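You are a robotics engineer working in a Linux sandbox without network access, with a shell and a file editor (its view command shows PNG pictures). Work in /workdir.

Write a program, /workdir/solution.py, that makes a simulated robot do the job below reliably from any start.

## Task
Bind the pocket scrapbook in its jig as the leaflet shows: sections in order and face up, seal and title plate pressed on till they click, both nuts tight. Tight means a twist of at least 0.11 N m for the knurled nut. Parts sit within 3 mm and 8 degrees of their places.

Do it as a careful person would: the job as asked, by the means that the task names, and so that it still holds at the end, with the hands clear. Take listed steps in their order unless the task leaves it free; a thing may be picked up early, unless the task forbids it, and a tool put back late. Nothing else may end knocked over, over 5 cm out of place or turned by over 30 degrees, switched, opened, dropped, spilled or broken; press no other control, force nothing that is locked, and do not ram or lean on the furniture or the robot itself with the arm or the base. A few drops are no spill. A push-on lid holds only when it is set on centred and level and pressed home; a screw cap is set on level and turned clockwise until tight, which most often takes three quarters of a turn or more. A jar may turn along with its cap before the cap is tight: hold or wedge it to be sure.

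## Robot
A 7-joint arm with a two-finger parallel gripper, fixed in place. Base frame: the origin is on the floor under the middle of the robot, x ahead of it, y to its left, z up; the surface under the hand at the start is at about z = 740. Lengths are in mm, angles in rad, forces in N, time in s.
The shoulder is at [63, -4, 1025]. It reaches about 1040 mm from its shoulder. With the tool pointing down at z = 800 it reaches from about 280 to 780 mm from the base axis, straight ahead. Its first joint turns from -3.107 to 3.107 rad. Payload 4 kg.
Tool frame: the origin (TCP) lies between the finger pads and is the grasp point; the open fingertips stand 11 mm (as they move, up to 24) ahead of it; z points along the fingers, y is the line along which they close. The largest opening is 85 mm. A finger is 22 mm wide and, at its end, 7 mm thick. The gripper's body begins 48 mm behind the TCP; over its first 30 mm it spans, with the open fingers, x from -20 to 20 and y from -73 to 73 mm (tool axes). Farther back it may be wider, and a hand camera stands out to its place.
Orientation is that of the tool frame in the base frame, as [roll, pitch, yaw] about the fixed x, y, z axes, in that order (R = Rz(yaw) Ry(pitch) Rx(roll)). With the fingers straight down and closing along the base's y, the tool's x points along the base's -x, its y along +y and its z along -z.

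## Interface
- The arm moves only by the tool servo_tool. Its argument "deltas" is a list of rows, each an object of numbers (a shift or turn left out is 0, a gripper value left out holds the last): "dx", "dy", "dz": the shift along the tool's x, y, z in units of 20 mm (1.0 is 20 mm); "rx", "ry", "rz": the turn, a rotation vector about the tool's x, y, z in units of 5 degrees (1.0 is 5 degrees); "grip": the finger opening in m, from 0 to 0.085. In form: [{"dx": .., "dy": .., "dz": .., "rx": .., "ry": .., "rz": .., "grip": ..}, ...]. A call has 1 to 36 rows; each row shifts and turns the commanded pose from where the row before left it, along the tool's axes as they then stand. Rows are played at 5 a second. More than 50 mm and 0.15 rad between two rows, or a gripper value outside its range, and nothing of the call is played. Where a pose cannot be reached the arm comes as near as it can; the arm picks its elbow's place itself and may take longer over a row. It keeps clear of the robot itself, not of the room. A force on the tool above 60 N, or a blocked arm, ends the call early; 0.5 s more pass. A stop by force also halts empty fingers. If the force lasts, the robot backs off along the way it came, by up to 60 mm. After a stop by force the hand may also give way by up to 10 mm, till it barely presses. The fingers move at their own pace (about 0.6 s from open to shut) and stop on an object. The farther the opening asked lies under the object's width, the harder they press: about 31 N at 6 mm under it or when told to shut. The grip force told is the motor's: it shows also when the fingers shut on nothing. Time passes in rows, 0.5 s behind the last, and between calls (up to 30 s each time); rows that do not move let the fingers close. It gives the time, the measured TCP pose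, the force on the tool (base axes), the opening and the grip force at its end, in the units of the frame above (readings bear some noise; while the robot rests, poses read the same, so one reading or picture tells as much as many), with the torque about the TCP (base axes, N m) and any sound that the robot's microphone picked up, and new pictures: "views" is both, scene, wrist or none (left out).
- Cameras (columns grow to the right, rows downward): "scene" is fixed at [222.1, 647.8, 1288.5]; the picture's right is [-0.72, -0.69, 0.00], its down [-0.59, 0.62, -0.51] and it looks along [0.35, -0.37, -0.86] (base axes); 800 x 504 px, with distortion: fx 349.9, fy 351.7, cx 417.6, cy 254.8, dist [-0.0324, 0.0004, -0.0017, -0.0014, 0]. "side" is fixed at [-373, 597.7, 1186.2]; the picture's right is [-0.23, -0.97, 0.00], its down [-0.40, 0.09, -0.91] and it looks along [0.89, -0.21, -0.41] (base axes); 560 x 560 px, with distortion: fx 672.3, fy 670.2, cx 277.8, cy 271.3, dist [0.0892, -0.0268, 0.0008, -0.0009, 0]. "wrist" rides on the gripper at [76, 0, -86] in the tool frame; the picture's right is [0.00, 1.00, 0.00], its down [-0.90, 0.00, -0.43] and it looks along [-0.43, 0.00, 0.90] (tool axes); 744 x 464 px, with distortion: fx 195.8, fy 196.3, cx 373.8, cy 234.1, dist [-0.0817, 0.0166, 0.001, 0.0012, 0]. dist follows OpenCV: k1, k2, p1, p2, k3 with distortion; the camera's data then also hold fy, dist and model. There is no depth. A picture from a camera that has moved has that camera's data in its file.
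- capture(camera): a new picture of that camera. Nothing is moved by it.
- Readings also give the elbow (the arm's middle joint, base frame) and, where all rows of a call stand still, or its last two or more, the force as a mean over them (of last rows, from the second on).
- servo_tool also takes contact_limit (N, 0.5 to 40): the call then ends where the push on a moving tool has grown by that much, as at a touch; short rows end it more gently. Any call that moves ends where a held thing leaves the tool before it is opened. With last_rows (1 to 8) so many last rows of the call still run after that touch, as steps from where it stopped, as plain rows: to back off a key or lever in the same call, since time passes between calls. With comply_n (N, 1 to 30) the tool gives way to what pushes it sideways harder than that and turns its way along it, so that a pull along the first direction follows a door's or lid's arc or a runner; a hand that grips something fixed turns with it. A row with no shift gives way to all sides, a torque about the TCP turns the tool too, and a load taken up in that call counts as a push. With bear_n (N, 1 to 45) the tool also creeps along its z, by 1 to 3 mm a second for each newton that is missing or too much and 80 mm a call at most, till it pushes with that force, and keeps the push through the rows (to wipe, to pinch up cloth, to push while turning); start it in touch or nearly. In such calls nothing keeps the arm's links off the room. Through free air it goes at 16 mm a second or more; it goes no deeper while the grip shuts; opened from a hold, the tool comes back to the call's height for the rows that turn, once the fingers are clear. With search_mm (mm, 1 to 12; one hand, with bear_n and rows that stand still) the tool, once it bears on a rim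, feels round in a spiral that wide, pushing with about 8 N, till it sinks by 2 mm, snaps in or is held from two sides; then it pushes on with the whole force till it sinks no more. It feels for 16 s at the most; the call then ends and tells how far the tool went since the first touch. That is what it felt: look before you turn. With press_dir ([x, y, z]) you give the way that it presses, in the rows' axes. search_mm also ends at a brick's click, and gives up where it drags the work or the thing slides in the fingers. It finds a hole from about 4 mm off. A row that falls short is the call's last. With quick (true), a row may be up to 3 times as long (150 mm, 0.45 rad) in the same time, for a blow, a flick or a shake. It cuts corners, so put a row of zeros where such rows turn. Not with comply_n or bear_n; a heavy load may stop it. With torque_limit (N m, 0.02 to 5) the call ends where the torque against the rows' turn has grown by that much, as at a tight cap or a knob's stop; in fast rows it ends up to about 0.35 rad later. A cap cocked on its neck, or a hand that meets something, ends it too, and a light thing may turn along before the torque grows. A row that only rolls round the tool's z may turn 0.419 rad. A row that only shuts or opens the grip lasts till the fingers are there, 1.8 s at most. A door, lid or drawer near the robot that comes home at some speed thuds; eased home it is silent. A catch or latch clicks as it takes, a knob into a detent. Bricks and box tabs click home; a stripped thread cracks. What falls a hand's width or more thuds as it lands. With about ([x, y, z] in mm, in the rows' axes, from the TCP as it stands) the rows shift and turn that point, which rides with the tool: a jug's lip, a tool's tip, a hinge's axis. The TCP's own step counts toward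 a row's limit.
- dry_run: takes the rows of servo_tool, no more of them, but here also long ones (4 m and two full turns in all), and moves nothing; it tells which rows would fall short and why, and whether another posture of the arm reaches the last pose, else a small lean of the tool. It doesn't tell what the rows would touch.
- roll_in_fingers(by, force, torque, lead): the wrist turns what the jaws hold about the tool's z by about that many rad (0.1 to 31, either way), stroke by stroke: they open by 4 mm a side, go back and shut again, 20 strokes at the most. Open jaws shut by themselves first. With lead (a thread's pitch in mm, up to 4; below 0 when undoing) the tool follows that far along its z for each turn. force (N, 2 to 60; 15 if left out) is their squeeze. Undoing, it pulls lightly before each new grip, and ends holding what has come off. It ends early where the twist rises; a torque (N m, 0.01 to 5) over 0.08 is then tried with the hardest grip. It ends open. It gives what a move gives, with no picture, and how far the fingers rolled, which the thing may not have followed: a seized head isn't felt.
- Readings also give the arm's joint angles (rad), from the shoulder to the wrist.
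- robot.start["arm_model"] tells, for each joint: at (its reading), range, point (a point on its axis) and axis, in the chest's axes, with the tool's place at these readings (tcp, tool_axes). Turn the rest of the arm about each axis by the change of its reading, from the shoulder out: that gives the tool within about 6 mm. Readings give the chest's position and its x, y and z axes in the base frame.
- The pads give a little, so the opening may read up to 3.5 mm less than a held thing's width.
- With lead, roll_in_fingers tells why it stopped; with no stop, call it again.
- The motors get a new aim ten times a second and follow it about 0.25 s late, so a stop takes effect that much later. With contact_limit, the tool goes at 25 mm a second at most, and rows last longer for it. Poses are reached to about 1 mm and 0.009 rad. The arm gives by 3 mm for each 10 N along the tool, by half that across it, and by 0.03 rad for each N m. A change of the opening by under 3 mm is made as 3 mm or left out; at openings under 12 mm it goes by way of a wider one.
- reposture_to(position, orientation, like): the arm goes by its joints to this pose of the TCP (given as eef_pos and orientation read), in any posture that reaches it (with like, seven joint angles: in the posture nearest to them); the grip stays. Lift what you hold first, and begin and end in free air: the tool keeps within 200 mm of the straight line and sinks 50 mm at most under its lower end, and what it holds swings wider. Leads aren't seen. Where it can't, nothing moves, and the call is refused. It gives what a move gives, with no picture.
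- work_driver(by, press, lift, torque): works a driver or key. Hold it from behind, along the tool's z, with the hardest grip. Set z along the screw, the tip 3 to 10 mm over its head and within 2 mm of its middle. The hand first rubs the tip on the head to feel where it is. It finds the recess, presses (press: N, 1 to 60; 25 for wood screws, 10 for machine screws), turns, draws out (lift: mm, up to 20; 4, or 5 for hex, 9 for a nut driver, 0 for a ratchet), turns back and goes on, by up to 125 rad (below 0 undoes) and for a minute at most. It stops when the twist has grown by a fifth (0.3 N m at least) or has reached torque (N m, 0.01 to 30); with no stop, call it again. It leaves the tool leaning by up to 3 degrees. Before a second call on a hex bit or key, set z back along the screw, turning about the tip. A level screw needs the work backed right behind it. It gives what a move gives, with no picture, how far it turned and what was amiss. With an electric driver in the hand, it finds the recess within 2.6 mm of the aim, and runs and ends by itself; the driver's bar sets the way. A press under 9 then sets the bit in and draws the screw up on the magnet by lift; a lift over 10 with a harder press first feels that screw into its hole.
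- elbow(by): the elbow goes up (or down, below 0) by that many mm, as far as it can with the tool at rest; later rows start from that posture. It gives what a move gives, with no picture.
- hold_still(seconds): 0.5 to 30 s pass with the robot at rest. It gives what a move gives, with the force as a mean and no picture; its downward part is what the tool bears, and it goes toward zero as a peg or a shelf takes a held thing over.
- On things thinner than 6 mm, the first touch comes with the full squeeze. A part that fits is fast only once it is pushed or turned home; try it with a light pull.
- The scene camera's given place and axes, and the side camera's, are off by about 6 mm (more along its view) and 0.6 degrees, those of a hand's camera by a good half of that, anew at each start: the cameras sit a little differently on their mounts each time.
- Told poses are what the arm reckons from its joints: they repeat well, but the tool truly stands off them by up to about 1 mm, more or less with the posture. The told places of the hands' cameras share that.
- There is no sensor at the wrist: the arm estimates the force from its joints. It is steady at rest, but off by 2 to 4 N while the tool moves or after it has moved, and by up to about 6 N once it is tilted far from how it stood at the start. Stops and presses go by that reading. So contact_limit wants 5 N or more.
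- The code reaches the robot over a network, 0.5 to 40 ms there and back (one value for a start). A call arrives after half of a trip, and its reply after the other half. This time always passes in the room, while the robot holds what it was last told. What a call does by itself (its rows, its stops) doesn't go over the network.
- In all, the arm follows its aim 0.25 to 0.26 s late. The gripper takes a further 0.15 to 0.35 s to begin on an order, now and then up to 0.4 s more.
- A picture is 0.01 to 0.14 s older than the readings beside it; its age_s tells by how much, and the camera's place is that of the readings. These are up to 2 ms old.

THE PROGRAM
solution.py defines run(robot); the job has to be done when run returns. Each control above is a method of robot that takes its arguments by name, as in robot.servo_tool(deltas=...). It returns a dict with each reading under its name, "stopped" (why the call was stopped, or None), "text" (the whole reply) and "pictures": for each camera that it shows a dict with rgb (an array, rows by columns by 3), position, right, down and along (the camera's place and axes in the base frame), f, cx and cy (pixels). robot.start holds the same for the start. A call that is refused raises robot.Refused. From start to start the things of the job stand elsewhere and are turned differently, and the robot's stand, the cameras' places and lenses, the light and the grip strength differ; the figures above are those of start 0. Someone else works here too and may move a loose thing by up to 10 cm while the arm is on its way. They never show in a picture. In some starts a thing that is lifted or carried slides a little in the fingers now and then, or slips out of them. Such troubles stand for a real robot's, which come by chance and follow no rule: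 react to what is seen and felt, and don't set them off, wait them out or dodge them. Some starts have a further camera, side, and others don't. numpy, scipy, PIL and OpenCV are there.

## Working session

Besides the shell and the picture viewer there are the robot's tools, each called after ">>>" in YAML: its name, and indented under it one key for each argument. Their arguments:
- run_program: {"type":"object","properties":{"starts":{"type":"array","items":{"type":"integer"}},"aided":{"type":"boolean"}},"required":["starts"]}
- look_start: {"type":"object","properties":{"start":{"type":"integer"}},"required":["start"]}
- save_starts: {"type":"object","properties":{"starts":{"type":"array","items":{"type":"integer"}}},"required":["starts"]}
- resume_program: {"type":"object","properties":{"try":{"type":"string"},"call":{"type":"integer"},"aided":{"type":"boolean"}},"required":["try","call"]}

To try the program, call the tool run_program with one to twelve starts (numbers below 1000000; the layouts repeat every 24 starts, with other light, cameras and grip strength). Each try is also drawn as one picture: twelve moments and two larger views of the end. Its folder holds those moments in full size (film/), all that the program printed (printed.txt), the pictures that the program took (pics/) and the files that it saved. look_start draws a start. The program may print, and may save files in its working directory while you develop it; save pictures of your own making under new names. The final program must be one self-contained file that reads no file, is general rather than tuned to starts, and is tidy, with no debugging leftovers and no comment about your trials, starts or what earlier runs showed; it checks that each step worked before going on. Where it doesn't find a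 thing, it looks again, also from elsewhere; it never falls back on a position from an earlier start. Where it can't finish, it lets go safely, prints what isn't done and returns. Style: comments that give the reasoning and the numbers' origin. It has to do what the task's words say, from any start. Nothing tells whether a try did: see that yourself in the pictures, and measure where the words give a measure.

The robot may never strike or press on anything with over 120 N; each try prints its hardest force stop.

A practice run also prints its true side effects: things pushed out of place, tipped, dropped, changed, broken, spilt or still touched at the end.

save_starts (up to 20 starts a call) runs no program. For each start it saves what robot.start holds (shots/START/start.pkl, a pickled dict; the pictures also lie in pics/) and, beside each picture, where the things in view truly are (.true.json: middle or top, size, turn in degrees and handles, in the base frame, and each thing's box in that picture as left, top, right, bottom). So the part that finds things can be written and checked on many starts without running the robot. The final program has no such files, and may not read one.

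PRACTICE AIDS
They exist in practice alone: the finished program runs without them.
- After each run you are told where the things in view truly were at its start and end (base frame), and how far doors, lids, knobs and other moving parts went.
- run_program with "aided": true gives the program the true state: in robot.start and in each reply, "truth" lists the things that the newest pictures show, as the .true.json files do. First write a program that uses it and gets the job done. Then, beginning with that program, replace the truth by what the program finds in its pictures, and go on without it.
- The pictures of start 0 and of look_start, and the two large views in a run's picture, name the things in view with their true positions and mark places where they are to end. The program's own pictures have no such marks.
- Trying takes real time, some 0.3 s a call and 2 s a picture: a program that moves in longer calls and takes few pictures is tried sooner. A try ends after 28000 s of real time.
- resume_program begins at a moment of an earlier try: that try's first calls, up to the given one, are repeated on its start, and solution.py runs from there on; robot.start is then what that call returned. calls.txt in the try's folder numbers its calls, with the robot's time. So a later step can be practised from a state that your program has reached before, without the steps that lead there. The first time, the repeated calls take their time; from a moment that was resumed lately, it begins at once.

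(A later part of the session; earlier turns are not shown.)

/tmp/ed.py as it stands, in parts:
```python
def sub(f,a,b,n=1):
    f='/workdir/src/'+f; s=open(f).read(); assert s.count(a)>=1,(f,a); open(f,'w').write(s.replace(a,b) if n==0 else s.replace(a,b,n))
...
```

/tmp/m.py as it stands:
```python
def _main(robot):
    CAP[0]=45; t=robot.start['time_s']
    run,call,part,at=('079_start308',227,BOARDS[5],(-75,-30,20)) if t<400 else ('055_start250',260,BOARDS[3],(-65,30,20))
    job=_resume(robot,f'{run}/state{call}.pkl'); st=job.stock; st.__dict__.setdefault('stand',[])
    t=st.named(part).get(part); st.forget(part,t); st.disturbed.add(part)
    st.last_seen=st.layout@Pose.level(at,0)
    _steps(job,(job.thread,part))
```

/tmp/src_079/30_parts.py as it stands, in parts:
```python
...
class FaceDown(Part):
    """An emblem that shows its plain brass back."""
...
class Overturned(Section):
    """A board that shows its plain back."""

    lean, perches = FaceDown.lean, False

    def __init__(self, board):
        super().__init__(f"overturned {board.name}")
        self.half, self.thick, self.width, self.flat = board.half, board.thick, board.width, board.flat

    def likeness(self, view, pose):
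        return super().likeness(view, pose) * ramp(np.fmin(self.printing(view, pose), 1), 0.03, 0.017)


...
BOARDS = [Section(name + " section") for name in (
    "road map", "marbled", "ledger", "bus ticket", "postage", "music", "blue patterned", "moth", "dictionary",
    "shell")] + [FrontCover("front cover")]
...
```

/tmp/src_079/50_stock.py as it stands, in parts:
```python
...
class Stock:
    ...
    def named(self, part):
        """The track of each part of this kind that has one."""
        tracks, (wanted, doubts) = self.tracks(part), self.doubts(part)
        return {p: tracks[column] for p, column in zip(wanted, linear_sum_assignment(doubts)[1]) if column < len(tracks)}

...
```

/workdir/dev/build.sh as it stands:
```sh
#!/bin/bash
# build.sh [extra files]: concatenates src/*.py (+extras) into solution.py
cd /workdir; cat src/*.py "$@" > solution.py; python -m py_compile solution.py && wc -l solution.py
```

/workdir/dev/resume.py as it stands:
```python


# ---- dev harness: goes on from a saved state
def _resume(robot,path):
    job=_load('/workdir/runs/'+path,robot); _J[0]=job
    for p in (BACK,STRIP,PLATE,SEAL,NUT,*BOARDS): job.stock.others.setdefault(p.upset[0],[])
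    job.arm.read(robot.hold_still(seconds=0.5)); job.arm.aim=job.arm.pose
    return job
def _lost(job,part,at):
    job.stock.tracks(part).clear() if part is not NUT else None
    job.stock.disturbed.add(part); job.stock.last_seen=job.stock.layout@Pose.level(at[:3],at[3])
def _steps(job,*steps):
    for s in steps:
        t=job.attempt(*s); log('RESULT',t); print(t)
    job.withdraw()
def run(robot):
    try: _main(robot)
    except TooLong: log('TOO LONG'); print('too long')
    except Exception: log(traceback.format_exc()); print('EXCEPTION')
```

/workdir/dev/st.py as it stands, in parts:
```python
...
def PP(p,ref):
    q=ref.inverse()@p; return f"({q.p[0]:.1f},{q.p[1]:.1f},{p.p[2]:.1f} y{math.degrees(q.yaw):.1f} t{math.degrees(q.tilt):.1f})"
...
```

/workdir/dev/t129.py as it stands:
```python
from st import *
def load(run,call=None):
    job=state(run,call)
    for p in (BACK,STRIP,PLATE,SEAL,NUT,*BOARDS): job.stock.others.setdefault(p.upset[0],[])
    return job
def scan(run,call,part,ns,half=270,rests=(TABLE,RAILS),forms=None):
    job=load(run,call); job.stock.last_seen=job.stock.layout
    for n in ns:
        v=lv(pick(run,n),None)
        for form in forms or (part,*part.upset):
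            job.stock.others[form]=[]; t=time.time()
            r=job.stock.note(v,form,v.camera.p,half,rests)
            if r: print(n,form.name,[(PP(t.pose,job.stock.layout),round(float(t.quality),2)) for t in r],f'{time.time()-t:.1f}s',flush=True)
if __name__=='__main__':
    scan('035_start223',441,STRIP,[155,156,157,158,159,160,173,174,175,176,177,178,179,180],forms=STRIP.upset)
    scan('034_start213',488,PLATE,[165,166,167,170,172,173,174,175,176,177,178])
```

```bash
cd /workdir && grep -H "note overturned .* \[(" runs/0[3-8]*/log.txt | python3 -c "
import sys,re,collections
d=collections.defaultdict(list)
for l in sys.stdin:
    run=l.split('/')[1]
    for m in re.finditer(r\"\('\((-?[\d.]+),(-?[\d.]+),([\d.]+) y(-?[\d.]+) t([\d.]+)\)', ([\d.]+)\)\",l):
        x,y,z,yaw,t,q=map(float,m.groups()); d[(run,round(x/40)*40,round(y/40)*40)].append(q)
for k,v in d.items(): print(k,len(v),min(v),max(v))
"; sed -n 1,64p src/30_parts.py | grep -n "def familiar" -A8; sed -n 261,266p src/30_parts.py
```

```text
('038_start213', 40, -80) 5 0.9 0.9
('038_start213', 80, -80) 4 0.91 0.98
('038_start213', 160, -120) 8 0.91 0.91
('039_start213', 40, -80) 22 0.64 0.97
('039_start213', 80, -80) 4 0.89 0.94
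('039_start213', -40, -80) 1 0.57 0.57
('040_start213', 40, -80) 12 0.93 0.95
('041_start213', 40, -80) 19 0.75 0.93
('041_start213', 0, -80) 2 0.98 0.98
('041_start213', 80, -80) 4 0.9 0.9
('042_start213', 40, -80) 2 0.63 0.78
('042_start213', 80, -80) 4 0.9 0.95
('042_start213', 160, -120) 4 0.68 0.78
('042_start213', 120, -120) 3 0.68 0.87
('043_start218', -160, -160) 2 0.83 0.83
('044_start218', -160, -160) 2 0.87 0.87
('046_start218', -160, -160) 2 0.79 0.79
('048_start218', -160, -160) 2 0.83 0.83
('067_start271', -280, -120) 7 0.69 0.7
('067_start271', -160, -160) 2 0.82 0.91
('068_start271', 80, 0) 30 0.77 0.86
('069_start271', 80, 0) 3 0.82 0.82
('069_start271', 80, -40) 1 0.82 0.82
('069_start271', 80, 40) 2 0.73 0.73
('069_start271', 40, 120) 2 0.72 0.72
('074_start295', 40, -120) 16 0.91 0.99
('074_start295', -520, 160) 1 0.57 0.57
('074_start295', -560, 200) 1 0.57 0.57
('074_start295', -560, 160) 2 0.59 0.59
('078_start295', 40, -120) 2 0.74 0.94
('079_start300', -80, 0) 4 0.9 0.92
('079_start300', -200, -80) 6 0.56 0.6
('079_start300', -320, -80) 15 0.65 0.65
('079_start300', -360, -120) 1 0.6 0.6
('079_start300', -320, 0) 1 0.51 0.51
('079_start300', -80, 40) 2 0.93 0.93
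('079_start300', 280, -40) 1 0.93 0.93
('079_start308', -200, -40) 8 0.59 0.61
('080_start308', -200, -40) 4 0.59 0.6
('081_start308', -200, -40) 2 0.64 0.64
47:def familiar(fit):
48-    """Glare or shade may hide the colours of a part that was seen there before, so its edges alone count nearly as much."""
49-    fit.quality = max(fit.quality, fit.outlined - 0.2)
50-    return fit
51-
52-
53-def hole_contrast(view, pose, x, y):
54-    """A hole's colour against the face round it, as a logarithm."""
55-    hole, face = (view.colours(pose, circle((x, y, 0), radius, 2)) for radius in (1.0, 5.3))

    def wrong_side(self, views, pose):
        return (np.fmax.reduce([self.printing(view, pose) for view in views]) < 0.017) != bool(self.lean)


class FrontCover(Section):
```

```bash
cd /workdir && cat > /tmp/e7.py <<'EOF'
import sys; sys.path.insert(0,'/tmp')
from ed import *
sub('30_parts.py','''    lean, perches = FaceDown.lean, False

    def __init__(self, board):''','''    lean, perches = FaceDown.lean, False
    least = 0.6  # an empty rack is as plain between its rails, and fits with up to 0.56

    def __init__(self, board):''')
EOF
python /tmp/e7.py; sed -i 's/t=st.named(part).get(part); st.forget(part,t); st.disturbed.add(part)/st.boards[:]=[b for b in st.boards if level_gap(b.pose.p,np.array([488.,346,0]))>20] if t>400 else st.boards; st.disturbed.add(part)/' /tmp/m.py; bash dev/build.sh dev/log.py dev/resume.py /tmp/m.py; cd dev; python - <<'EOF'
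from t129 import *
job=load('055_start250',260); print([ (b.name,PP(t.pose,job.stock.layout)) for b,t in job.stock.named(BOARDS[0]).items()]); print([p.name for p in job.book.layers]); print(len(job.stock.boards))
EOF
grep -A12 "== thread bus" ../runs/055_start250/log.txt | cut -c1-170
```

```text
2932 solution.py
[('postage section', '(306.2,53.2,755.5 y-1.3 t0.7)'), ('music section', '(-212.2,-120.2,755.8 y0.6 t0.1)'), ('blue patterned section', '(129.9,50.9,754.7 y2.6 t1.1)'), ('moth section', '(-300.9,19.4,756.1 y-1.0 t0.7)'), ('dictionary section', '(308.0,-87.1,755.8 y-1.4 t0.0)'), ('shell section', '(-212.6,19.8,755.3 y2.0 t0.8)'), ('front cover', '(132.3,-87.9,755.2 y1.2 t2.1)')]
['back cover', 'road map section', 'marbled section', 'ledger section']
16
[350 c260 v81] == thread bus ticket section cpu 41
[350 c260 v81]   bookfit 2 [-0.2  -0.44] -0.0 sup 0.7 shown 0.98
[454 c308 v105]   note bus ticket section [('(-212.6,19.8,755.3 y2.0 t0.8)', 0.94), ('(-300.9,19.4,756.1 y-1.0 t0.7)', 0.87)]
[459 c310 v106]   note bus ticket section [('(-212.6,19.8,755.3 y2.0 t0.8)', 0.94), ('(-212.2,-120.2,755.8 y0.6 t0.1)', 0.94), ('(-300.9,19.4,756.1 y-1.0 t0.7)', 0.87), (
[464 c312 v107]   note bus ticket section [('(-65.3,30.5,756.2 y-179.8 t24.1)', 0.92), ('(-212.6,19.8,755.3 y2.0 t0.8)', 0.94), ('(-300.9,19.4,756.1 y-1.0 t0.7)', 0.87), 
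[470 c314 v108]   note bus ticket section [('(130.6,50.7,754.9 y2.7 t0.3)', 0.95), ('(-212.6,19.8,755.3 y2.0 t0.8)', 0.94)]
[475 c316 v109]   note bus ticket section [('(130.6,50.7,754.9 y2.7 t0.3)', 0.95)]
[480 c318 v110]   note bus ticket section [('(130.6,50.7,754.9 y2.7 t0.3)', 0.95), ('(306.7,52.7,755.1 y-1.3 t0.3)', 0.92), ('(256.1,52.1,745.0 y-0.5 t3.5)', 0.6)]
[486 c320 v111]   note bus ticket section [('(306.7,52.7,755.1 y-1.3 t0.3)', 0.92), ('(130.6,50.7,754.9 y2.7 t0.3)', 0.95), ('(182.7,51.5,753.9 y-176.9 t4.7)', 0.62)]
[486 c320 v111] SETBACK the bus ticket section is not in sight
[486 c320 v111]  recover NoneType (294.5,0.4,862.9 y90.1 t0.1) 0.0
[496 c326 v113]   bookfit 2 [-0.09  0.23] -0.0 sup 0.69 shown 0.99
[498 c328 v114]   note bus ticket section [('(-212.6,19.8,755.3 y2.0 t0.8)', 0.94), ('(-300.9,19.4,756.1 y-1.0 t0.7)', 0.87)]
```

>>> resume_program:
  try: "055_start250"
  call: 337

```text
start 250: the program ran to its end; ended at 867 s after 152 calls; force stops 0; side effects: none; picture: runs/083_start250/film.png
truly, at the start (base frame, mm): binding jig middle [562.0, 244.0, 751.0], turned -45.0 degrees; back cover middle [251.0, 477.0, 772.0], turned 146.0 degrees; road map section middle [753.0, 126.0, 753.0], turned -46.0 degrees; marbled section middle [264.0, 372.0, 753.0], turned -44.0 degrees; ledger section middle [655.0, 26.0, 753.0], turned -42.0 degrees; bus ticket section middle [488.0, 346.0, 753.0], turned -46.0 degrees; postage section middle [815.0, 64.0, 753.0], turned -46.0 degrees; music section middle [327.0, 310.0, 753.0], turned -44.0 degrees; blue patterned section middle [690.0, 187.0, 753.0], turned -42.0 degrees; moth section middle [363.0, 471.0, 753.0], turned -46.0 degrees; dictionary section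 middle [717.0, -36.0, 753.0], turned -46.0 degrees; shell section middle [426.0, 409.0, 753.0], turned -44.0 degrees; front cover middle [592.0, 87.0, 753.0], turned -44.0 degrees; brass spine strip middle [693.0, 338.0, 752.0], turned 60.0 degrees; bee seal medallion middle [429.0, 176.0, 754.0], turned -37.0 degrees; title plate middle [480.0, 138.0, 753.0], turned -37.0 degrees
truly, at the end (base frame, mm): binding jig middle [562.0, 244.0, 751.0], turned -45.0 degrees; back cover middle [563.0, 244.0, 790.0], turned -45.0 degrees; road map section middle [562.0, 244.0, 763.0], turned -45.0 degrees; marbled section middle [563.0, 244.0, 768.0], turned -45.0 degrees; ledger section middle [562.0, 244.0, 772.0], turned -45.0 degrees; bus ticket section middle [562.0, 244.0, 777.0], turned -45.0 degrees; postage section middle [815.0, 64.0, 753.0], turned -46.0 degrees; music section middle [327.0, 310.0, 753.0], turned -44.0 degrees; blue patterned section middle [690.0, 187.0, 753.0], turned -42.0 degrees; moth section middle [363.0, 471.0, 753.0], turned -46.0 degrees; dictionary section middle [717.0, -36.0, 753.0], turned -46.0 degrees; shell section middle [425.0, 409.0, 753.0], turned -43.0 degrees; front cover middle [592.0, 87.0, 753.0], turned -44.0 degrees; brass spine strip middle [693.0, 338.0, 752.0], turned 60.0 degrees; bee seal medallion middle [429.0, 176.0, 754.0], turned -37.0 degrees; title plate middle [480.0, 138.0, 753.0], turned -37.0 degrees
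None
```

```bash
cd /workdir && cut -c1-190 runs/083_start250/log.txt | head -70
```

```text
[520 c261 v0] == thread bus ticket section cpu 0
[525 c267 v2]   bookfit 2 [-0.12 -0.21] -0.2 sup 0.7 shown 1.0
[527 c269 v3]   note bus ticket section [('(131.2,50.6,755.5 y2.5 t0.4)', 0.95), ('(-212.6,19.8,755.3 y2.0 t0.8)', 0.94), ('(-212.2,-120.2,755.8 y0.6 t0.1)', 0.94), ('(-300.9,19.4,756.1 y-1.
[527 c269 v3]   note overturned bus ticket section []
[538 c271 v4]   note bus ticket section [('(131.2,50.6,755.5 y2.5 t0.4)', 0.95), ('(-212.6,19.8,755.3 y2.0 t0.8)', 0.94), ('(-65.1,30.4,755.2 y179.9 t26.9)', 0.9), ('(-212.2,-120.2,755.8 y0.
[538 c271 v4]   note overturned bus ticket section [('(-65.1,30.4,755.2 y180.0 t26.6)', 0.9)]
[550 c273 v5]   note overturned bus ticket section [('(-65.1,30.6,756.2 y-180.0 t26.6)', 0.9)]
[554 c275 v6]   locate q 0.86 (-65.1,30.7,755.9 y179.9 t26.4) from (-65.1,30.6,756.2 y-180.0 t26.6)
[554 c275 v6]  DRAG overturned bus ticket section (-65.1,30.7,755.9 y179.9 t26.4)
[567 c277 v6]   feel shove False above goal -0.7 side [-0.24 -0.5 ] F [-1.0, -0.1, -1.1]
[570 c278 v6]   shoved [ 0. 25.  0.] (-63.6,-9.8,766.8 y179.7 t0.1) [-0.2, -0.8, -0.9]
[571 c279 v6]   elbow -0.45
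[578 c283 v7]   note overturned bus ticket section []
[583 c285 v8]   note bus ticket section [('(0.8,1.7,797.0 y-0.4 t1.6)', 0.62)]
[587 c287 v9]   note bus ticket section [('(131.2,50.6,755.5 y2.5 t0.4)', 0.95), ('(-212.6,19.8,755.3 y2.0 t0.8)', 0.94), ('(-5.4,18.2,802.9 y-179.9 t1.3)', 0.63)]
[587 c287 v9]   note overturned bus ticket section []
[596 c289 v10]   note bus ticket section [('(0.8,1.7,797.0 y-0.4 t1.6)', 0.62)]
[600 c291 v11]   note bus ticket section [('(-212.6,19.8,755.3 y2.0 t0.8)', 0.94), ('(-64.8,55.0,756.0 y-180.0 t25.5)', 0.9), ('(-300.9,19.4,756.1 y-1.0 t0.7)', 0.87), ('(-212.2,-120.2,755.8
[600 c291 v11]   note overturned bus ticket section [('(-64.8,55.0,756.0 y-180.0 t25.5)', 0.9)]
[611 c293 v12]   note overturned bus ticket section [('(-65.4,55.5,756.0 y-179.8 t25.9)', 0.9)]
[615 c295 v13]   locate q 0.85 (-65.4,55.5,755.9 y-179.9 t25.9) from (-65.4,55.5,756.0 y-179.8 t25.9)
[615 c295 v13]  DRAG overturned bus ticket section (-65.4,55.5,755.9 y-179.9 t25.9)
[625 c297 v13]   feel shove False above goal 0.6 side [-0.25  0.11] F [-0.5, 0.0, 0.1]
[630 c298 v13]   shoved [-0. 50. -1.] (-64.0,40.4,767.4 y-179.8 t0.1) [-1.3, 0.1, -1.5]
[636 c302 v14]   note overturned bus ticket section []
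[640 c304 v15]   note bus ticket section [('(131.2,50.6,755.5 y2.5 t0.4)', 0.95), ('(-212.6,19.8,755.3 y2.0 t0.8)', 0.94), ('(-118.4,31.9,773.8 y93.3 t6.2)', 0.56), ('(-6.6,31.0,804.7 y-179.
[640 c304 v15]   note overturned bus ticket section []
[649 c306 v16]   note bus ticket section [('(-65.6,105.9,756.0 y-179.6 t24.7)', 0.94), ('(-212.6,19.8,755.3 y2.0 t0.8)', 0.94), ('(-300.9,19.4,756.1 y-1.0 t0.7)', 0.87), ('(-250.2,18.8,750.3
[649 c306 v16]   note overturned bus ticket section [('(-65.6,105.9,756.0 y-179.6 t24.7)', 0.94), ('(-2.1,2.4,781.0 y1.5 t8.4)', 0.86)]
[660 c308 v17]   note overturned bus ticket section [('(-65.6,105.8,756.3 y-179.5 t24.8)', 0.94)]
[664 c310 v18]   locate q 0.83 (-65.8,105.6,756.3 y-179.8 t25.4) from (-65.6,105.8,756.3 y-179.5 t24.8)
[664 c310 v18]  DRAG overturned bus ticket section (-65.8,105.6,756.3 y-179.8 t25.4)
[670 c312 v18]   feel shove False above goal 0.4 side [-0.14 -0.27] F [-0.5, -0.9, 0.3]
[674 c313 v18]   shoved [-25.  -0. -12.] (-55.4,105.1,770.9 y89.9 t0.1) [-1.3, -0.3, 0.1]
[678 c317 v19]   note overturned bus ticket section [('(-89.7,106.7,751.2 y179.7 t6.0)', 0.87)]
[683 c319 v20]   note overturned bus ticket section [('(-89.6,107.1,751.3 y179.7 t6.3)', 0.92)]
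[687 c321 v21]   locate q 0.89 (-89.7,107.2,751.2 y179.7 t6.5) from (-89.6,107.1,751.3 y179.7 t6.3)
[688 c322 v21]  grasp bus ticket section (-89.7,107.2,751.2 y179.7 t6.5) side -90 lean [0. 0.] roll 8 cover 8.9 open 68 at [-0. 12.] doubt 13.7
[692 c324 v21]   feel reach_down True above goal 5.4 side [0.72 0.71] F [-1.7, -0.4, 0.0]
[694 c326 v21]   grip 44 54.1 [-1.4, -0.8, -1.0]
[694 c327 v22]   hold [0.5  0.42 1.6 ] [-0.58 -0.51 -0.53] sup 0.93 0.93 op 54.1
[695 c328 v22]  SET RIGHT
[695 c328 v22] SETBACK found no place to turn the overturned bus ticket section
[695 c328 v22]  recover NoneType (-89.6,96.8,792.1 y90.1 t6.7) 54.1
[710 c330 v22]   elbow 0.54
[717 c333 v22]   feel put_down True above goal 7.5 side [0.17 0.23] F [0.2, -1.2, 0.5]
[720 c335 v22]  SET ASIDE at (218.5,51.9,755.4 y0.6 t0.0)
[721 c336 v22]   elbow 0.42
[730 c341 v24]   bookfit 2 [-0.04  0.01] 0.1 sup 0.7 shown 0.99
[730 c341 v24]   elbow -0.36
[735 c344 v25]   note overturned bus ticket section [('(217.2,52.0,756.3 y0.9 t0.9)', 0.92)]
[738 c346 v26]   locate q 0.75 (217.4,51.9,756.1 y0.9 t0.1) from (217.2,52.0,756.3 y0.9 t0.9)
[740 c347 v26]  grasp bus ticket section (217.4,51.9,756.1 y0.9 t0.1) side 90 lean [0. 0.] roll 35 cover 8.9 open 68 at [0. 0.] doubt 13.7
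[743 c349 v26]   feel reach_down True above goal 4.2 side [-0.03  0.18] F [-2.0, -1.1, 2.2]
[745 c351 v26]   grip 44 54.1 [0.6, 0.1, -0.8]
[745 c352 v27]   hold [-0.79  0.07 -0.51] [ 0.1  -0.32  0.09] sup 0.95 0.95 op 54.1
[747 c353 v27]  SET RIGHT
[747 c353 v27]   roomy (219.9,-88.1,755.4 y-162.3 t0.0) tool (219.1,-88.3,767.6 y-72.4 t0.3) -120.0
[755 c355 v27]   feel put_down True above goal 4.7 side [-0.38  0.38] F [0.9, -0.4, 0.4]
[757 c357 v27]   elbow 0.4
[766 c362 v27]   feel reach_down True above goal 11.0 side [-1.13 -2.09] F [0.2, -2.1, 7.6]
[768 c364 v27]   grip 44 54.1 [2.0, -2.1, 2.4]
[768 c365 v28]   hold [ 0.43  0.2  -1.39] [-0.06 -0.7  -0.15] sup 0.83 0.83 op 54.1
[770 c366 v28]   roomy (219.9,-88.1,791.6 y-12.3 t66.6) tool (216.7,-101.4,792.2 y79.7 t73.4) 32.0
[790 c370 v28]   feel put_down True above goal 5.3 side [ 0.29 -0.27] F [2.3, 3.3, 0.7]
[791 c371 v28]   elbow 0.59
[807 c378 v28]   straighten swivel 0.0
[810 c380 v29]   note overturned bus ticket section []
[814 c382 v30]   note overturned bus ticket section []
[818 c384 v31]   note overturned bus ticket section []
```

```bash
cd /workdir && awk 'length>126{print FILENAME": "FNR}' src/*.py; bash dev/build.sh dev/log.py
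```

```text
2906 solution.py
```

>>> run_program:
  starts: [312,313,314,315,316,317,318,319,320,321,322,323]

```text
start 312: the program ran to its end; ended at 1147 s after 631 calls; force stops 1, the hardest at 60 N; side effects: none; picture: runs/084_start312/film.png
truly, at the start (base frame, mm): binding jig middle [425.0, 470.0, 751.0], turned 0.0 degrees; back cover middle [269.0, 339.0, 783.0], turned -3.0 degrees; road map section middle [617.0, 479.0, 753.0], turned 1.0 degrees; marbled section middle [93.0, 348.0, 753.0], turned -2.0 degrees; ledger section middle [625.0, 339.0, 753.0], turned 5.0 degrees; bus ticket section middle [276.0, 479.0, 753.0], turned -4.0 degrees; postage section middle [705.0, 484.0, 753.0], turned 1.0 degrees; music section middle [181.0, 344.0, 753.0], turned -2.0 degrees; blue patterned section middle [529.0, 474.0, 753.0], turned 5.0 degrees; moth section middle [100.0, 488.0, 753.0], turned -4.0 degrees; dictionary section middle [713.0, 344.0, 753.0], turned 1.0 degrees; shell section middle [188.0, 484.0, 753.0], turned -2.0 degrees; front cover middle [537.0, 334.0, 753.0], turned 3.0 degrees; brass spine strip middle [410.0, 597.0, 752.0], turned 82.0 degrees; bee seal medallion middle [380.0, 349.0, 754.0], turned 5.0 degrees; title plate middle [444.0, 355.0, 753.0], turned 5.0 degrees
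truly, at the end (base frame, mm): binding jig middle [425.0, 470.0, 751.0], turned 0.0 degrees; back cover middle [425.0, 470.0, 789.0], turned 0.0 degrees; road map section middle [425.0, 469.0, 763.0], turned 0.0 degrees; marbled section middle [425.0, 470.0, 768.0], turned 0.0 degrees; ledger section middle [425.0, 470.0, 772.0], turned 1.0 degrees; bus ticket section middle [426.0, 469.0, 777.0], turned 0.0 degrees; postage section middle [426.0, 469.0, 781.0], turned 0.0 degrees; music section middle [425.0, 469.0, 785.0], turned 0.0 degrees; blue patterned section middle [425.0, 469.0, 790.0], turned 0.0 degrees; moth section middle [426.0, 470.0, 794.0], turned 0.0 degrees; dictionary section middle [426.0, 470.0, 799.0], turned 0.0 degrees; shell section middle [425.0, 469.0, 803.0], turned 1.0 degrees; front cover middle [426.0, 470.0, 808.0], turned 0.0 degrees; brass spine strip middle [407.0, 469.0, 810.0], turned -180.0 degrees; bee seal medallion middle [435.0, 446.0, 812.0], turned -1.0 degrees; title plate middle [435.0, 494.0, 811.0], turned 1.0 degrees
The scrapbook is bound.

start 313: the program ran to its end; ended at 1273 s after 728 calls; force stops 0; side effects: none; picture: runs/084_start313/film.png
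truly, at the start (base frame, mm): binding jig middle [425.0, 470.0, 751.0], turned 0.0 degrees; back cover middle [299.0, 362.0, 780.0], turned 68.0 degrees; road map section middle [634.0, 502.0, 753.0], turned -1.0 degrees; marbled section middle [121.0, 389.0, 753.0], turned -4.0 degrees; ledger section middle [638.0, 362.0, 753.0], turned 3.0 degrees; bus ticket section middle [309.0, 513.0, 753.0], turned -6.0 degrees; postage section middle [722.0, 504.0, 753.0], turned -1.0 degrees; music section middle [209.0, 381.0, 753.0], turned -4.0 degrees; blue patterned section middle [546.0, 500.0, 753.0], turned 3.0 degrees; moth section middle [134.0, 529.0, 753.0], turned -6.0 degrees; dictionary section middle [726.0, 364.0, 753.0], turned -1.0 degrees; shell section middle [222.0, 521.0, 753.0], turned -4.0 degrees; front cover middle [550.0, 360.0, 753.0], turned 1.0 degrees; brass spine strip middle [422.0, 596.0, 752.0], turned 87.0 degrees; bee seal medallion middle [406.0, 315.0, 754.0], turned -10.0 degrees; title plate middle [469.0, 304.0, 753.0], turned -10.0 degrees
truly, at the end (base frame, mm): binding jig middle [425.0, 470.0, 751.0], turned 0.0 degrees; back cover middle [425.0, 470.0, 789.0], turned -1.0 degrees; road map section middle [426.0, 469.0, 763.0], turned 0.0 degrees; marbled section middle [425.0, 470.0, 768.0], turned -1.0 degrees; ledger section middle [425.0, 469.0, 772.0], turned -1.0 degrees; bus ticket section middle [425.0, 469.0, 777.0], turned -1.0 degrees; postage section middle [425.0, 469.0, 781.0], turned -1.0 degrees; music section middle [425.0, 470.0, 785.0], turned -1.0 degrees; blue patterned section middle [425.0, 470.0, 790.0], turned -1.0 degrees; moth section middle [425.0, 470.0, 794.0], turned -1.0 degrees;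 dictionary section middle [425.0, 470.0, 799.0], turned -1.0 degrees; shell section middle [425.0, 470.0, 803.0], turned 0.0 degrees; front cover middle [425.0, 470.0, 808.0], turned 0.0 degrees; brass spine strip middle [406.0, 469.0, 810.0], turned 179.0 degrees; bee seal medallion middle [433.0, 446.0, 812.0], turned -2.0 degrees; title plate middle [434.0, 494.0, 811.0], turned 0.0 degrees
The scrapbook is bound.

start 314: the program ran to its end; ended at 2775 s after 1787 calls; force stops 0; side effects: none; picture: runs/084_start314/film.png
truly, at the start (base frame, mm): binding jig middle [425.0, 470.0, 751.0], turned 0.0 degrees; back cover middle [272.0, 334.0, 783.0], turned 172.0 degrees; road map section middle [628.0, 544.0, 753.0], turned 14.0 degrees; marbled section middle [71.0, 354.0, 753.0], turned -7.0 degrees; ledger section middle [667.0, 410.0, 753.0], turned 18.0 degrees; bus ticket section middle [265.0, 468.0, 753.0], turned -9.0 degrees; postage section middle [713.0, 569.0, 753.0], turned 14.0 degrees; music section middle [158.0, 342.0, 753.0], turned -7.0 degrees; blue patterned section middle [544.0, 520.0, 753.0], turned 18.0 degrees; moth section middle [90.0, 492.0, 753.0], turned -9.0 degrees; dictionary section middle [752.0, 434.0, 753.0], turned 14.0 degrees; shell section middle [177.0, 480.0, 753.0], turned -7.0 degrees; front cover middle [582.0, 386.0, 753.0], turned 16.0 degrees; brass spine strip middle [392.0, 591.0, 752.0], turned 102.0 degrees; bee seal medallion middle [396.0, 309.0, 754.0], turned -13.0 degrees; title plate middle [459.0, 295.0, 753.0], turned -13.0 degrees
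truly, at the end (base frame, mm): binding jig middle [425.0, 470.0, 751.0], turned 0.0 degrees; back cover middle [426.0, 471.0, 789.0], turned 0.0 degrees; road map section middle [426.0, 471.0, 763.0], turned -1.0 degrees; marbled section middle [426.0, 471.0, 768.0], turned -1.0 degrees; ledger section middle [426.0, 471.0, 772.0], turned 0.0 degrees; bus ticket section middle [426.0, 471.0, 777.0], turned -1.0 degrees; postage section middle [426.0, 471.0, 781.0], turned -1.0 degrees; music section middle [426.0, 471.0, 786.0], turned -1.0 degrees; blue patterned section middle [426.0, 471.0, 790.0], turned -1.0 degrees; moth section middle [426.0, 471.0, 794.0], turned 0.0 degrees; dictionary section middle [426.0, 471.0, 799.0], turned -1.0 degrees; shell section middle [427.0, 470.0, 803.0], turned 0.0 degrees; front cover middle [427.0, 470.0, 808.0], turned 0.0 degrees; brass spine strip middle [421.0, 458.0, 815.0], turned -1.0 degrees; bee seal medallion middle [436.0, 446.0, 812.0], turned -2.0 degrees; title plate middle [436.0, 494.0, 811.0], turned 0.0 degrees
too long

start 315: the program ran to its end; ended at 1126 s after 594 calls; force stops 0; side effects: none; picture: runs/084_start315/film.png
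truly, at the start (base frame, mm): binding jig middle [385.0, -492.0, 751.0], turned -135.0 degrees; back cover middle [636.0, -208.0, 777.0], turned 87.0 degrees; road map section middle [239.0, -677.0, 753.0], turned -149.0 degrees; marbled section middle [553.0, -252.0, 753.0], turned -130.0 degrees; ledger section middle [162.0, -560.0, 753.0], turned -145.0 degrees; bus ticket section middle [545.0, -477.0, 753.0], turned -132.0 degrees; postage section middle [166.0, -725.0, 753.0], turned -149.0 degrees; music section middle [496.0, -319.0, 753.0], turned -130.0 degrees; blue patterned section middle [313.0, -628.0, 753.0], turned -145.0 degrees; moth section middle [660.0, -343.0, 753.0], turned -132.0 degrees; dictionary section middle [89.0, -608.0, 753.0], turned -149.0 degrees; shell section middle [602.0, -410.0, 753.0], turned -130.0 degrees; front cover middle [235.0, -511.0, 753.0], turned -147.0 degrees; brass spine strip middle [470.0, -574.0, 752.0], turned -35.0 degrees; bee seal medallion middle [321.0, -340.0, 754.0], turned -155.0 degrees; title plate middle [263.0, -367.0, 753.0], turned -155.0 degrees
truly, at the end (base frame, mm): binding jig middle [385.0, -492.0, 751.0], turned -135.0 degrees; back cover middle [385.0, -491.0, 789.0], turned -135.0 degrees; road map section middle [384.0, -491.0, 763.0], turned -136.0 degrees; marbled section middle [385.0, -491.0, 768.0], turned -135.0 degrees; ledger section middle [385.0, -491.0, 772.0], turned -135.0 degrees; bus ticket section middle [385.0, -490.0, 777.0], turned -136.0 degrees; postage section middle [385.0, -491.0, 781.0], turned -135.0 degrees; music section middle [385.0, -491.0, 785.0], turned -135.0 degrees; blue patterned section middle [386.0, -491.0, 790.0], turned -135.0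 degrees; moth section middle [386.0, -491.0, 794.0], turned -136.0 degrees; dictionary section middle [386.0, -491.0, 799.0], turned -136.0 degrees; shell section middle [386.0, -492.0, 803.0], turned -135.0 degrees; front cover middle [386.0, -491.0, 808.0], turned -135.0 degrees; brass spine strip middle [399.0, -478.0, 810.0], turned 45.0 degrees; bee seal medallion middle [362.0, -481.0, 812.0], turned -138.0 degrees; title plate middle [396.0, -515.0, 811.0], turned -136.0 degrees
The scrapbook is bound.

start 316: the program ran to its end; ended at 1267 s after 709 calls; force stops 0; side effects: none; picture: runs/084_start316/film.png
truly, at the start (base frame, mm): binding jig middle [470.0, -375.0, 751.0], turned -90.0 degrees; back cover middle [369.0, -242.0, 783.0], turned -98.0 degrees; road map section middle [541.0, -617.0, 753.0], turned -95.0 degrees; marbled section middle [393.0, -68.0, 753.0], turned -97.0 degrees; ledger section middle [401.0, -610.0, 753.0], turned -91.0 degrees; bus ticket section middle [507.0, -261.0, 753.0], turned -99.0 degrees; postage section middle [537.0, -705.0, 753.0], turned -95.0 degrees; music section middle [381.0, -155.0, 753.0], turned -97.0 degrees; blue patterned section middle [545.0, -529.0, 753.0], turned -91.0 degrees; moth section middle [531.0, -87.0, 753.0], turned -99.0 degrees; dictionary section middle [397.0, -698.0, 753.0], turned -95.0 degrees; shell section middle [519.0, -174.0, 753.0], turned -97.0 degrees; front cover middle [405.0, -522.0, 753.0], turned -93.0 degrees; brass spine strip middle [634.0, -390.0, 752.0], turned -9.0 degrees; bee seal medallion middle [336.0, -377.0, 754.0], turned -99.0 degrees; title plate middle [326.0, -440.0, 753.0], turned -99.0 degrees
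truly, at the end (base frame, mm): binding jig middle [470.0, -375.0, 751.0], turned -90.0 degrees; back cover middle [470.0, -375.0, 789.0], turned -89.0 degrees; road map section middle [470.0, -375.0, 763.0], turned -90.0 degrees; marbled section middle [470.0, -375.0, 768.0], turned -90.0 degrees; ledger section middle [470.0, -375.0, 772.0], turned -90.0 degrees; bus ticket section middle [470.0, -374.0, 777.0], turned -90.0 degrees; postage section middle [471.0, -375.0, 781.0], turned -90.0 degrees; music section middle [470.0, -375.0, 785.0], turned -90.0 degrees; blue patterned section middle [470.0, -375.0, 790.0], turned -90.0 degrees; moth section middle [471.0, -375.0, 794.0], turned -90.0 degrees; dictionary section middle [470.0, -374.0, 799.0], turned -90.0 degrees; shell section middle [470.0, -374.0, 803.0], turned -90.0 degrees; front cover middle [471.0, -375.0, 808.0], turned -90.0 degrees; brass spine strip middle [470.0, -356.0, 810.0], turned 90.0 degrees; bee seal medallion middle [447.0, -384.0, 812.0], turned -89.0 degrees; title plate middle [495.0, -384.0, 811.0], turned -90.0 degrees
The scrapbook is bound.

start 317: the program ran to its end; ended at 1199 s after 657 calls; force stops 0; side effects: none; picture: runs/084_start317/film.png
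truly, at the start (base frame, mm): binding jig middle [387.0, 446.0, 751.0], turned 2.0 degrees; back cover middle [390.0, 611.0, 784.0], turned -89.0 degrees; road map section middle [621.0, 478.0, 753.0], turned -6.0 degrees; marbled section middle [30.0, 371.0, 753.0], turned 5.0 degrees; ledger section middle [612.0, 338.0, 753.0], turned -2.0 degrees; bus ticket section middle [197.0, 522.0, 753.0], turned 3.0 degrees; postage section middle [709.0, 472.0, 753.0], turned -6.0 degrees; music section middle [118.0, 377.0, 753.0], turned 5.0 degrees; blue patterned section middle [533.0, 484.0, 753.0], turned -2.0 degrees; moth section middle [21.0, 511.0, 753.0], turned 3.0 degrees; dictionary section middle [699.0, 332.0, 753.0], turned -6.0 degrees; shell section middle [109.0, 516.0, 753.0], turned 5.0 degrees; front cover middle [524.0, 344.0, 753.0], turned -4.0 degrees; brass spine strip middle [450.0, 619.0, 752.0], turned 88.0 degrees; bee seal medallion middle [318.0, 285.0, 754.0], turned -2.0 degrees; title plate middle [382.0, 283.0, 753.0], turned -2.0 degrees
truly, at the end (base frame, mm): binding jig middle [387.0, 446.0, 751.0], turned 2.0 degrees; back cover middle [387.0, 446.0, 789.0], turned 3.0 degrees; road map section middle [387.0, 445.0, 763.0], turned 3.0 degrees; marbled section middle [387.0, 446.0, 768.0], turned 3.0 degrees; ledger section middle [387.0, 446.0, 772.0], turned 3.0 degrees; bus ticket section middle [387.0, 446.0, 777.0], turned 2.0 degrees; postage section middle [387.0, 446.0, 781.0], turned 3.0 degrees; music section middle [387.0, 446.0, 785.0], turned 3.0 degrees; blue patterned section middle [387.0, 446.0, 790.0], turned 3.0 degrees; moth section middle [387.0, 446.0, 794.0], turned 3.0 degrees; dictionary section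 middle [387.0, 446.0, 799.0], turned 3.0 degrees; shell section middle [387.0, 446.0, 803.0], turned 3.0 degrees; front cover middle [387.0, 446.0, 808.0], turned 3.0 degrees; brass spine strip middle [368.0, 445.0, 810.0], turned -178.0 degrees; bee seal medallion middle [397.0, 423.0, 812.0], turned 2.0 degrees; title plate middle [395.0, 470.0, 811.0], turned 3.0 degrees
The scrapbook is bound.

start 318: the program ran to its end; ended at 1130 s after 628 calls; force stops 0; side effects: none; picture: runs/084_start318/film.png
truly, at the start (base frame, mm): binding jig middle [425.0, 470.0, 751.0], turned 0.0 degrees; back cover middle [261.0, 325.0, 783.0], turned -17.0 degrees; road map section middle [630.0, 484.0, 753.0], turned -7.0 degrees; marbled section middle [93.0, 377.0, 753.0], turned -16.0 degrees; ledger section middle [618.0, 344.0, 753.0], turned -3.0 degrees; bus ticket section middle [302.0, 459.0, 753.0], turned -18.0 degrees; postage section middle [717.0, 477.0, 753.0], turned -7.0 degrees; music section middle [177.0, 351.0, 753.0], turned -16.0 degrees; blue patterned section middle [542.0, 491.0, 753.0], turned -3.0 degrees; moth section middle [134.0, 511.0, 753.0], turned -18.0 degrees; dictionary section middle [706.0, 337.0, 753.0], turned -7.0 degrees; shell section middle [218.0, 485.0, 753.0], turned -16.0 degrees; front cover middle [530.0, 352.0, 753.0], turned -5.0 degrees; brass spine strip middle [420.0, 594.0, 752.0], turned 76.0 degrees; bee seal medallion middle [390.0, 293.0, 754.0], turned 14.0 degrees; title plate middle [453.0, 308.0, 753.0], turned 14.0 degrees
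truly, at the end (base frame, mm): binding jig middle [425.0, 470.0, 751.0], turned 0.0 degrees; back cover middle [425.0, 470.0, 789.0], turned 0.0 degrees; road map section middle [425.0, 470.0, 763.0], turned 0.0 degrees; marbled section middle [426.0, 470.0, 768.0], turned 1.0 degrees; ledger section middle [425.0, 469.0, 772.0], turned 0.0 degrees; bus ticket section middle [425.0, 469.0, 777.0], turned 0.0 degrees; postage section middle [425.0, 469.0, 781.0], turned 0.0 degrees; music section middle [425.0, 470.0, 785.0], turned 0.0 degrees; blue patterned section middle [425.0, 469.0, 790.0], turned 1.0 degrees; moth section middle [426.0, 470.0, 794.0], turned 0.0 degrees; dictionary section middle [425.0, 469.0, 799.0], turned 1.0 degrees; shell section middle [425.0, 470.0, 803.0], turned 1.0 degrees; front cover middle [425.0, 470.0, 808.0], turned 1.0 degrees; brass spine strip middle [406.0, 469.0, 810.0], turned -179.0 degrees; bee seal medallion middle [435.0, 446.0, 812.0], turned -1.0 degrees; title plate middle [434.0, 494.0, 811.0], turned 1.0 degrees
The scrapbook is bound.

start 319: the program ran to its end; ended at 1213 s after 661 calls; force stops 0; side effects: none; picture: runs/084_start319/film.png
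truly, at the start (base frame, mm): binding jig middle [361.0, 525.0, 751.0], turned 6.0 degrees; back cover middle [-43.0, 523.0, 774.0], turned 102.0 degrees; road map section middle [603.0, 519.0, 753.0], turned 1.0 degrees; marbled section middle [37.0, 395.0, 753.0], turned -3.0 degrees; ledger section middle [611.0, 379.0, 753.0], turned 5.0 degrees; bus ticket section middle [223.0, 522.0, 753.0], turned -5.0 degrees; postage section middle [691.0, 524.0, 753.0], turned 1.0 degrees; music section middle [125.0, 389.0, 753.0], turned -3.0 degrees; blue patterned section middle [516.0, 514.0, 753.0], turned 5.0 degrees; moth section middle [47.0, 535.0, 753.0], turned -5.0 degrees; dictionary section middle [699.0, 384.0, 753.0], turned 1.0 degrees; shell section middle [135.0, 528.0, 753.0], turned -3.0 degrees; front cover middle [524.0, 374.0, 753.0], turned 3.0 degrees; brass spine strip middle [377.0, 655.0, 752.0], turned 94.0 degrees; bee seal medallion middle [358.0, 351.0, 754.0], turned 9.0 degrees; title plate middle [421.0, 361.0, 753.0], turned 9.0 degrees
truly, at the end (base frame, mm): binding jig middle [361.0, 525.0, 751.0], turned 6.0 degrees; back cover middle [361.0, 525.0, 789.0], turned 6.0 degrees; road map section middle [361.0, 525.0, 763.0], turned 6.0 degrees; marbled section middle [361.0, 525.0, 768.0], turned 5.0 degrees; ledger section middle [361.0, 524.0, 772.0], turned 5.0 degrees; bus ticket section middle [361.0, 525.0, 777.0], turned 5.0 degrees; postage section middle [361.0, 525.0, 781.0], turned 5.0 degrees; music section middle [361.0, 525.0, 785.0], turned 5.0 degrees; blue patterned section middle [361.0, 525.0, 790.0], turned 6.0 degrees; moth section middle [361.0, 525.0, 794.0], turned 5.0 degrees; dictionary section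 middle [361.0, 526.0, 799.0], turned 5.0 degrees; shell section middle [361.0, 526.0, 803.0], turned 6.0 degrees; front cover middle [361.0, 526.0, 808.0], turned 6.0 degrees; brass spine strip middle [342.0, 524.0, 810.0], turned -174.0 degrees; bee seal medallion middle [372.0, 503.0, 812.0], turned 6.0 degrees; title plate middle [367.0, 550.0, 811.0], turned 6.0 degrees
The scrapbook is bound.

start 320: the program ran to its end; ended at 1202 s after 675 calls; force stops 0; side effects: none; picture: runs/084_start320/film.png
truly, at the start (base frame, mm): binding jig middle [366.0, 510.0, 751.0], turned 179.0 degrees; back cover middle [188.0, 412.0, 781.0], turned -5.0 degrees; road map section middle [571.0, 563.0, 753.0], turned 4.0 degrees; marbled section middle [38.0, 414.0, 753.0], turned -7.0 degrees; ledger section middle [586.0, 424.0, 753.0], turned 8.0 degrees; bus ticket section middle [233.0, 527.0, 753.0], turned -9.0 degrees; postage section middle [659.0, 572.0, 753.0], turned 4.0 degrees; music section middle [125.0, 401.0, 753.0], turned -7.0 degrees; blue patterned section middle [484.0, 554.0, 753.0], turned 8.0 degrees; moth section middle [58.0, 552.0, 753.0], turned -9.0 degrees; dictionary section middle [673.0, 433.0, 753.0], turned 4.0 degrees; shell section middle [146.0, 540.0, 753.0], turned -7.0 degrees; front cover middle [498.0, 415.0, 753.0], turned 6.0 degrees; brass spine strip middle [366.0, 642.0, 752.0], turned 70.0 degrees; bee seal medallion middle [315.0, 358.0, 754.0], turned 8.0 degrees; title plate middle [378.0, 367.0, 753.0], turned 8.0 degrees
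truly, at the end (base frame, mm): binding jig middle [366.0, 510.0, 751.0], turned 179.0 degrees; back cover middle [366.0, 510.0, 789.0], turned -1.0 degrees; road map section middle [367.0, 510.0, 763.0], turned -1.0 degrees; marbled section middle [366.0, 510.0, 768.0], turned 0.0 degrees; ledger section middle [366.0, 510.0, 772.0], turned -1.0 degrees; bus ticket section middle [366.0, 510.0, 777.0], turned -1.0 degrees; postage section middle [366.0, 510.0, 781.0], turned 0.0 degrees; music section middle [366.0, 510.0, 785.0], turned 0.0 degrees; blue patterned section middle [366.0, 510.0, 790.0], turned 0.0 degrees; moth section middle [366.0, 511.0, 794.0], turned 0.0 degrees; dictionary section middle [365.0, 511.0, 799.0], turned -1.0 degrees; shell section middle [365.0, 510.0, 803.0], turned 0.0 degrees; front cover middle [366.0, 511.0, 808.0], turned 0.0 degrees; brass spine strip middle [347.0, 510.0, 810.0], turned 180.0 degrees; bee seal medallion middle [374.0, 487.0, 812.0], turned -1.0 degrees; title plate middle [375.0, 535.0, 811.0], turned -1.0 degrees
The scrapbook is bound.

start 321: the program ran to its end; ended at 1158 s after 622 calls; force stops 1, the hardest at 60 N; side effects: none; picture: runs/084_start321/film.png
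truly, at the start (base frame, mm): binding jig middle [225.0, 570.0, 751.0], turned 0.0 degrees; back cover middle [65.0, 493.0, 783.0], turned -178.0 degrees; road map section middle [495.0, 581.0, 753.0], turned -11.0 degrees; marbled section middle [-89.0, 482.0, 753.0], turned -1.0 degrees; ledger section middle [472.0, 443.0, 753.0], turned -7.0 degrees; bus ticket section middle [92.0, 615.0, 753.0], turned -3.0 degrees; postage section middle [582.0, 567.0, 753.0], turned -11.0 degrees; music section middle [-1.0, 478.0, 753.0], turned -1.0 degrees; blue patterned section middle [408.0, 595.0, 753.0], turned -7.0 degrees; moth section middle [-83.0, 621.0, 753.0], turned -3.0 degrees; dictionary section middle [559.0, 429.0, 753.0], turned -11.0 degrees; shell section middle [4.0, 618.0, 753.0], turned -1.0 degrees; front cover middle [385.0, 457.0, 753.0], turned -9.0 degrees; brass spine strip middle [220.0, 727.0, 752.0], turned 81.0 degrees; bee seal medallion middle [225.0, 448.0, 754.0], turned -16.0 degrees; title plate middle [287.0, 430.0, 753.0], turned -16.0 degrees
truly, at the end (base frame, mm): binding jig middle [225.0, 570.0, 751.0], turned 0.0 degrees; back cover middle [225.0, 570.0, 789.0], turned 0.0 degrees; road map section middle [226.0, 570.0, 763.0], turned 1.0 degrees; marbled section middle [225.0, 570.0, 768.0], turned 1.0 degrees; ledger section middle [225.0, 569.0, 772.0], turned 0.0 degrees; bus ticket section middle [225.0, 570.0, 777.0], turned 0.0 degrees; postage section middle [225.0, 570.0, 781.0], turned 0.0 degrees; music section middle [225.0, 570.0, 785.0], turned 0.0 degrees; blue patterned section middle [225.0, 570.0, 790.0], turned 0.0 degrees; moth section middle [225.0, 571.0, 794.0], turned 1.0 degrees; dictionary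 section middle [225.0, 570.0, 799.0], turned 1.0 degrees; shell section middle [224.0, 570.0, 803.0], turned 0.0 degrees; front cover middle [225.0, 570.0, 808.0], turned 0.0 degrees; brass spine strip middle [206.0, 569.0, 810.0], turned -180.0 degrees; bee seal medallion middle [234.0, 546.0, 812.0], turned 0.0 degrees; title plate middle [234.0, 594.0, 811.0], turned 1.0 degrees
The scrapbook is bound.

start 322: the program ran to its end; ended at 1117 s after 616 calls; force stops 0; side effects: none; picture: runs/084_start322/film.png
truly, at the start (base frame, mm): binding jig middle [562.0, 244.0, 751.0], turned -45.0 degrees; back cover middle [251.0, 477.0, 772.0], turned 146.0 degrees; road map section middle [753.0, 126.0, 753.0], turned -46.0 degrees; marbled section middle [264.0, 372.0, 753.0], turned -44.0 degrees; ledger section middle [655.0, 26.0, 753.0], turned -42.0 degrees; bus ticket section middle [488.0, 346.0, 753.0], turned -46.0 degrees; postage section middle [815.0, 64.0, 753.0], turned -46.0 degrees; music section middle [327.0, 310.0, 753.0], turned -44.0 degrees; blue patterned section middle [690.0, 187.0, 753.0], turned -42.0 degrees; moth section middle [363.0, 471.0, 753.0], turned -46.0 degrees; dictionary section middle [717.0, -36.0, 753.0], turned -46.0 degrees; shell section middle [426.0, 409.0, 753.0], turned -44.0 degrees; front cover middle [592.0, 87.0, 753.0], turned -44.0 degrees; brass spine strip middle [693.0, 338.0, 752.0], turned 60.0 degrees; bee seal medallion middle [429.0, 176.0, 754.0], turned -37.0 degrees; title plate middle [480.0, 138.0, 753.0], turned -37.0 degrees
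truly, at the end (base frame, mm): binding jig middle [562.0, 244.0, 751.0], turned -45.0 degrees; back cover middle [562.0, 244.0, 789.0], turned -46.0 degrees; road map section middle [562.0, 244.0, 763.0], turned -45.0 degrees; marbled section middle [563.0, 244.0, 768.0], turned -46.0 degrees; ledger section middle [562.0, 244.0, 772.0], turned -46.0 degrees; bus ticket section middle [562.0, 243.0, 777.0], turned -46.0 degrees; postage section middle [562.0, 243.0, 781.0], turned -45.0 degrees; music section middle [562.0, 243.0, 785.0], turned -45.0 degrees; blue patterned section middle [562.0, 244.0, 790.0], turned -46.0 degrees; moth section middle [562.0, 244.0, 794.0], turned -46.0 degrees; dictionary section middle [562.0, 244.0, 799.0], turned -46.0 degrees; shell section middle [561.0, 243.0, 803.0], turned -46.0 degrees; front cover middle [562.0, 243.0, 808.0], turned -46.0 degrees; brass spine strip middle [548.0, 257.0, 810.0], turned 134.0 degrees; bee seal medallion middle [551.0, 220.0, 812.0], turned -46.0 degrees; title plate middle [585.0, 253.0, 811.0], turned -46.0 degrees
The scrapbook is bound.

start 323: the program ran to its end; ended at 1278 s after 704 calls; force stops 0; side effects: none; picture: runs/084_start323/film.png
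truly, at the start (base frame, mm): binding jig middle [403.0, 487.0, 751.0], turned 179.0 degrees; back cover middle [282.0, 305.0, 783.0], turned 152.0 degrees; road map section middle [651.0, 503.0, 753.0], turned 8.0 degrees; marbled section middle [116.0, 315.0, 753.0], turned 2.0 degrees; ledger section middle [675.0, 365.0, 753.0], turned 12.0 degrees; bus ticket section middle [291.0, 457.0, 753.0], turned 0.0 degrees; postage section middle [738.0, 518.0, 753.0], turned 8.0 degrees; music section middle [204.0, 316.0, 753.0], turned 1.0 degrees; blue patterned section middle [565.0, 488.0, 753.0], turned 12.0 degrees; moth section middle [115.0, 455.0, 753.0], turned 0.0 degrees; dictionary section middle [762.0, 380.0, 753.0], turned 8.0 degrees; shell section middle [203.0, 456.0, 753.0], turned 2.0 degrees; front cover middle [588.0, 350.0, 753.0], turned 10.0 degrees; brass spine strip middle [436.0, 618.0, 752.0], turned 86.0 degrees; bee seal medallion middle [379.0, 333.0, 754.0], turned -14.0 degrees; title plate middle [441.0, 317.0, 753.0], turned -14.0 degrees
truly, at the end (base frame, mm): binding jig middle [403.0, 487.0, 751.0], turned 178.0 degrees; back cover middle [403.0, 487.0, 789.0], turned -1.0 degrees; road map section middle [403.0, 487.0, 763.0], turned -1.0 degrees; marbled section middle [403.0, 487.0, 768.0], turned -1.0 degrees; ledger section middle [402.0, 486.0, 772.0], turned -1.0 degrees; bus ticket section middle [403.0, 487.0, 777.0], turned 0.0 degrees; postage section middle [403.0, 487.0, 781.0], turned -1.0 degrees; music section middle [403.0, 487.0, 785.0], turned 0.0 degrees; blue patterned section middle [403.0, 487.0, 790.0], turned 0.0 degrees; moth section middle [403.0, 487.0, 794.0], turned -1.0 degrees; dictionary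 section middle [403.0, 487.0, 799.0], turned -1.0 degrees; shell section middle [403.0, 487.0, 803.0], turned -1.0 degrees; front cover middle [403.0, 487.0, 808.0], turned -1.0 degrees; brass spine strip middle [383.0, 488.0, 810.0], turned 179.0 degrees; bee seal medallion middle [412.0, 463.0, 812.0], turned 1.0 degrees; title plate middle [412.0, 511.0, 811.0], turned -1.0 degrees
The scrapbook is bound.
```

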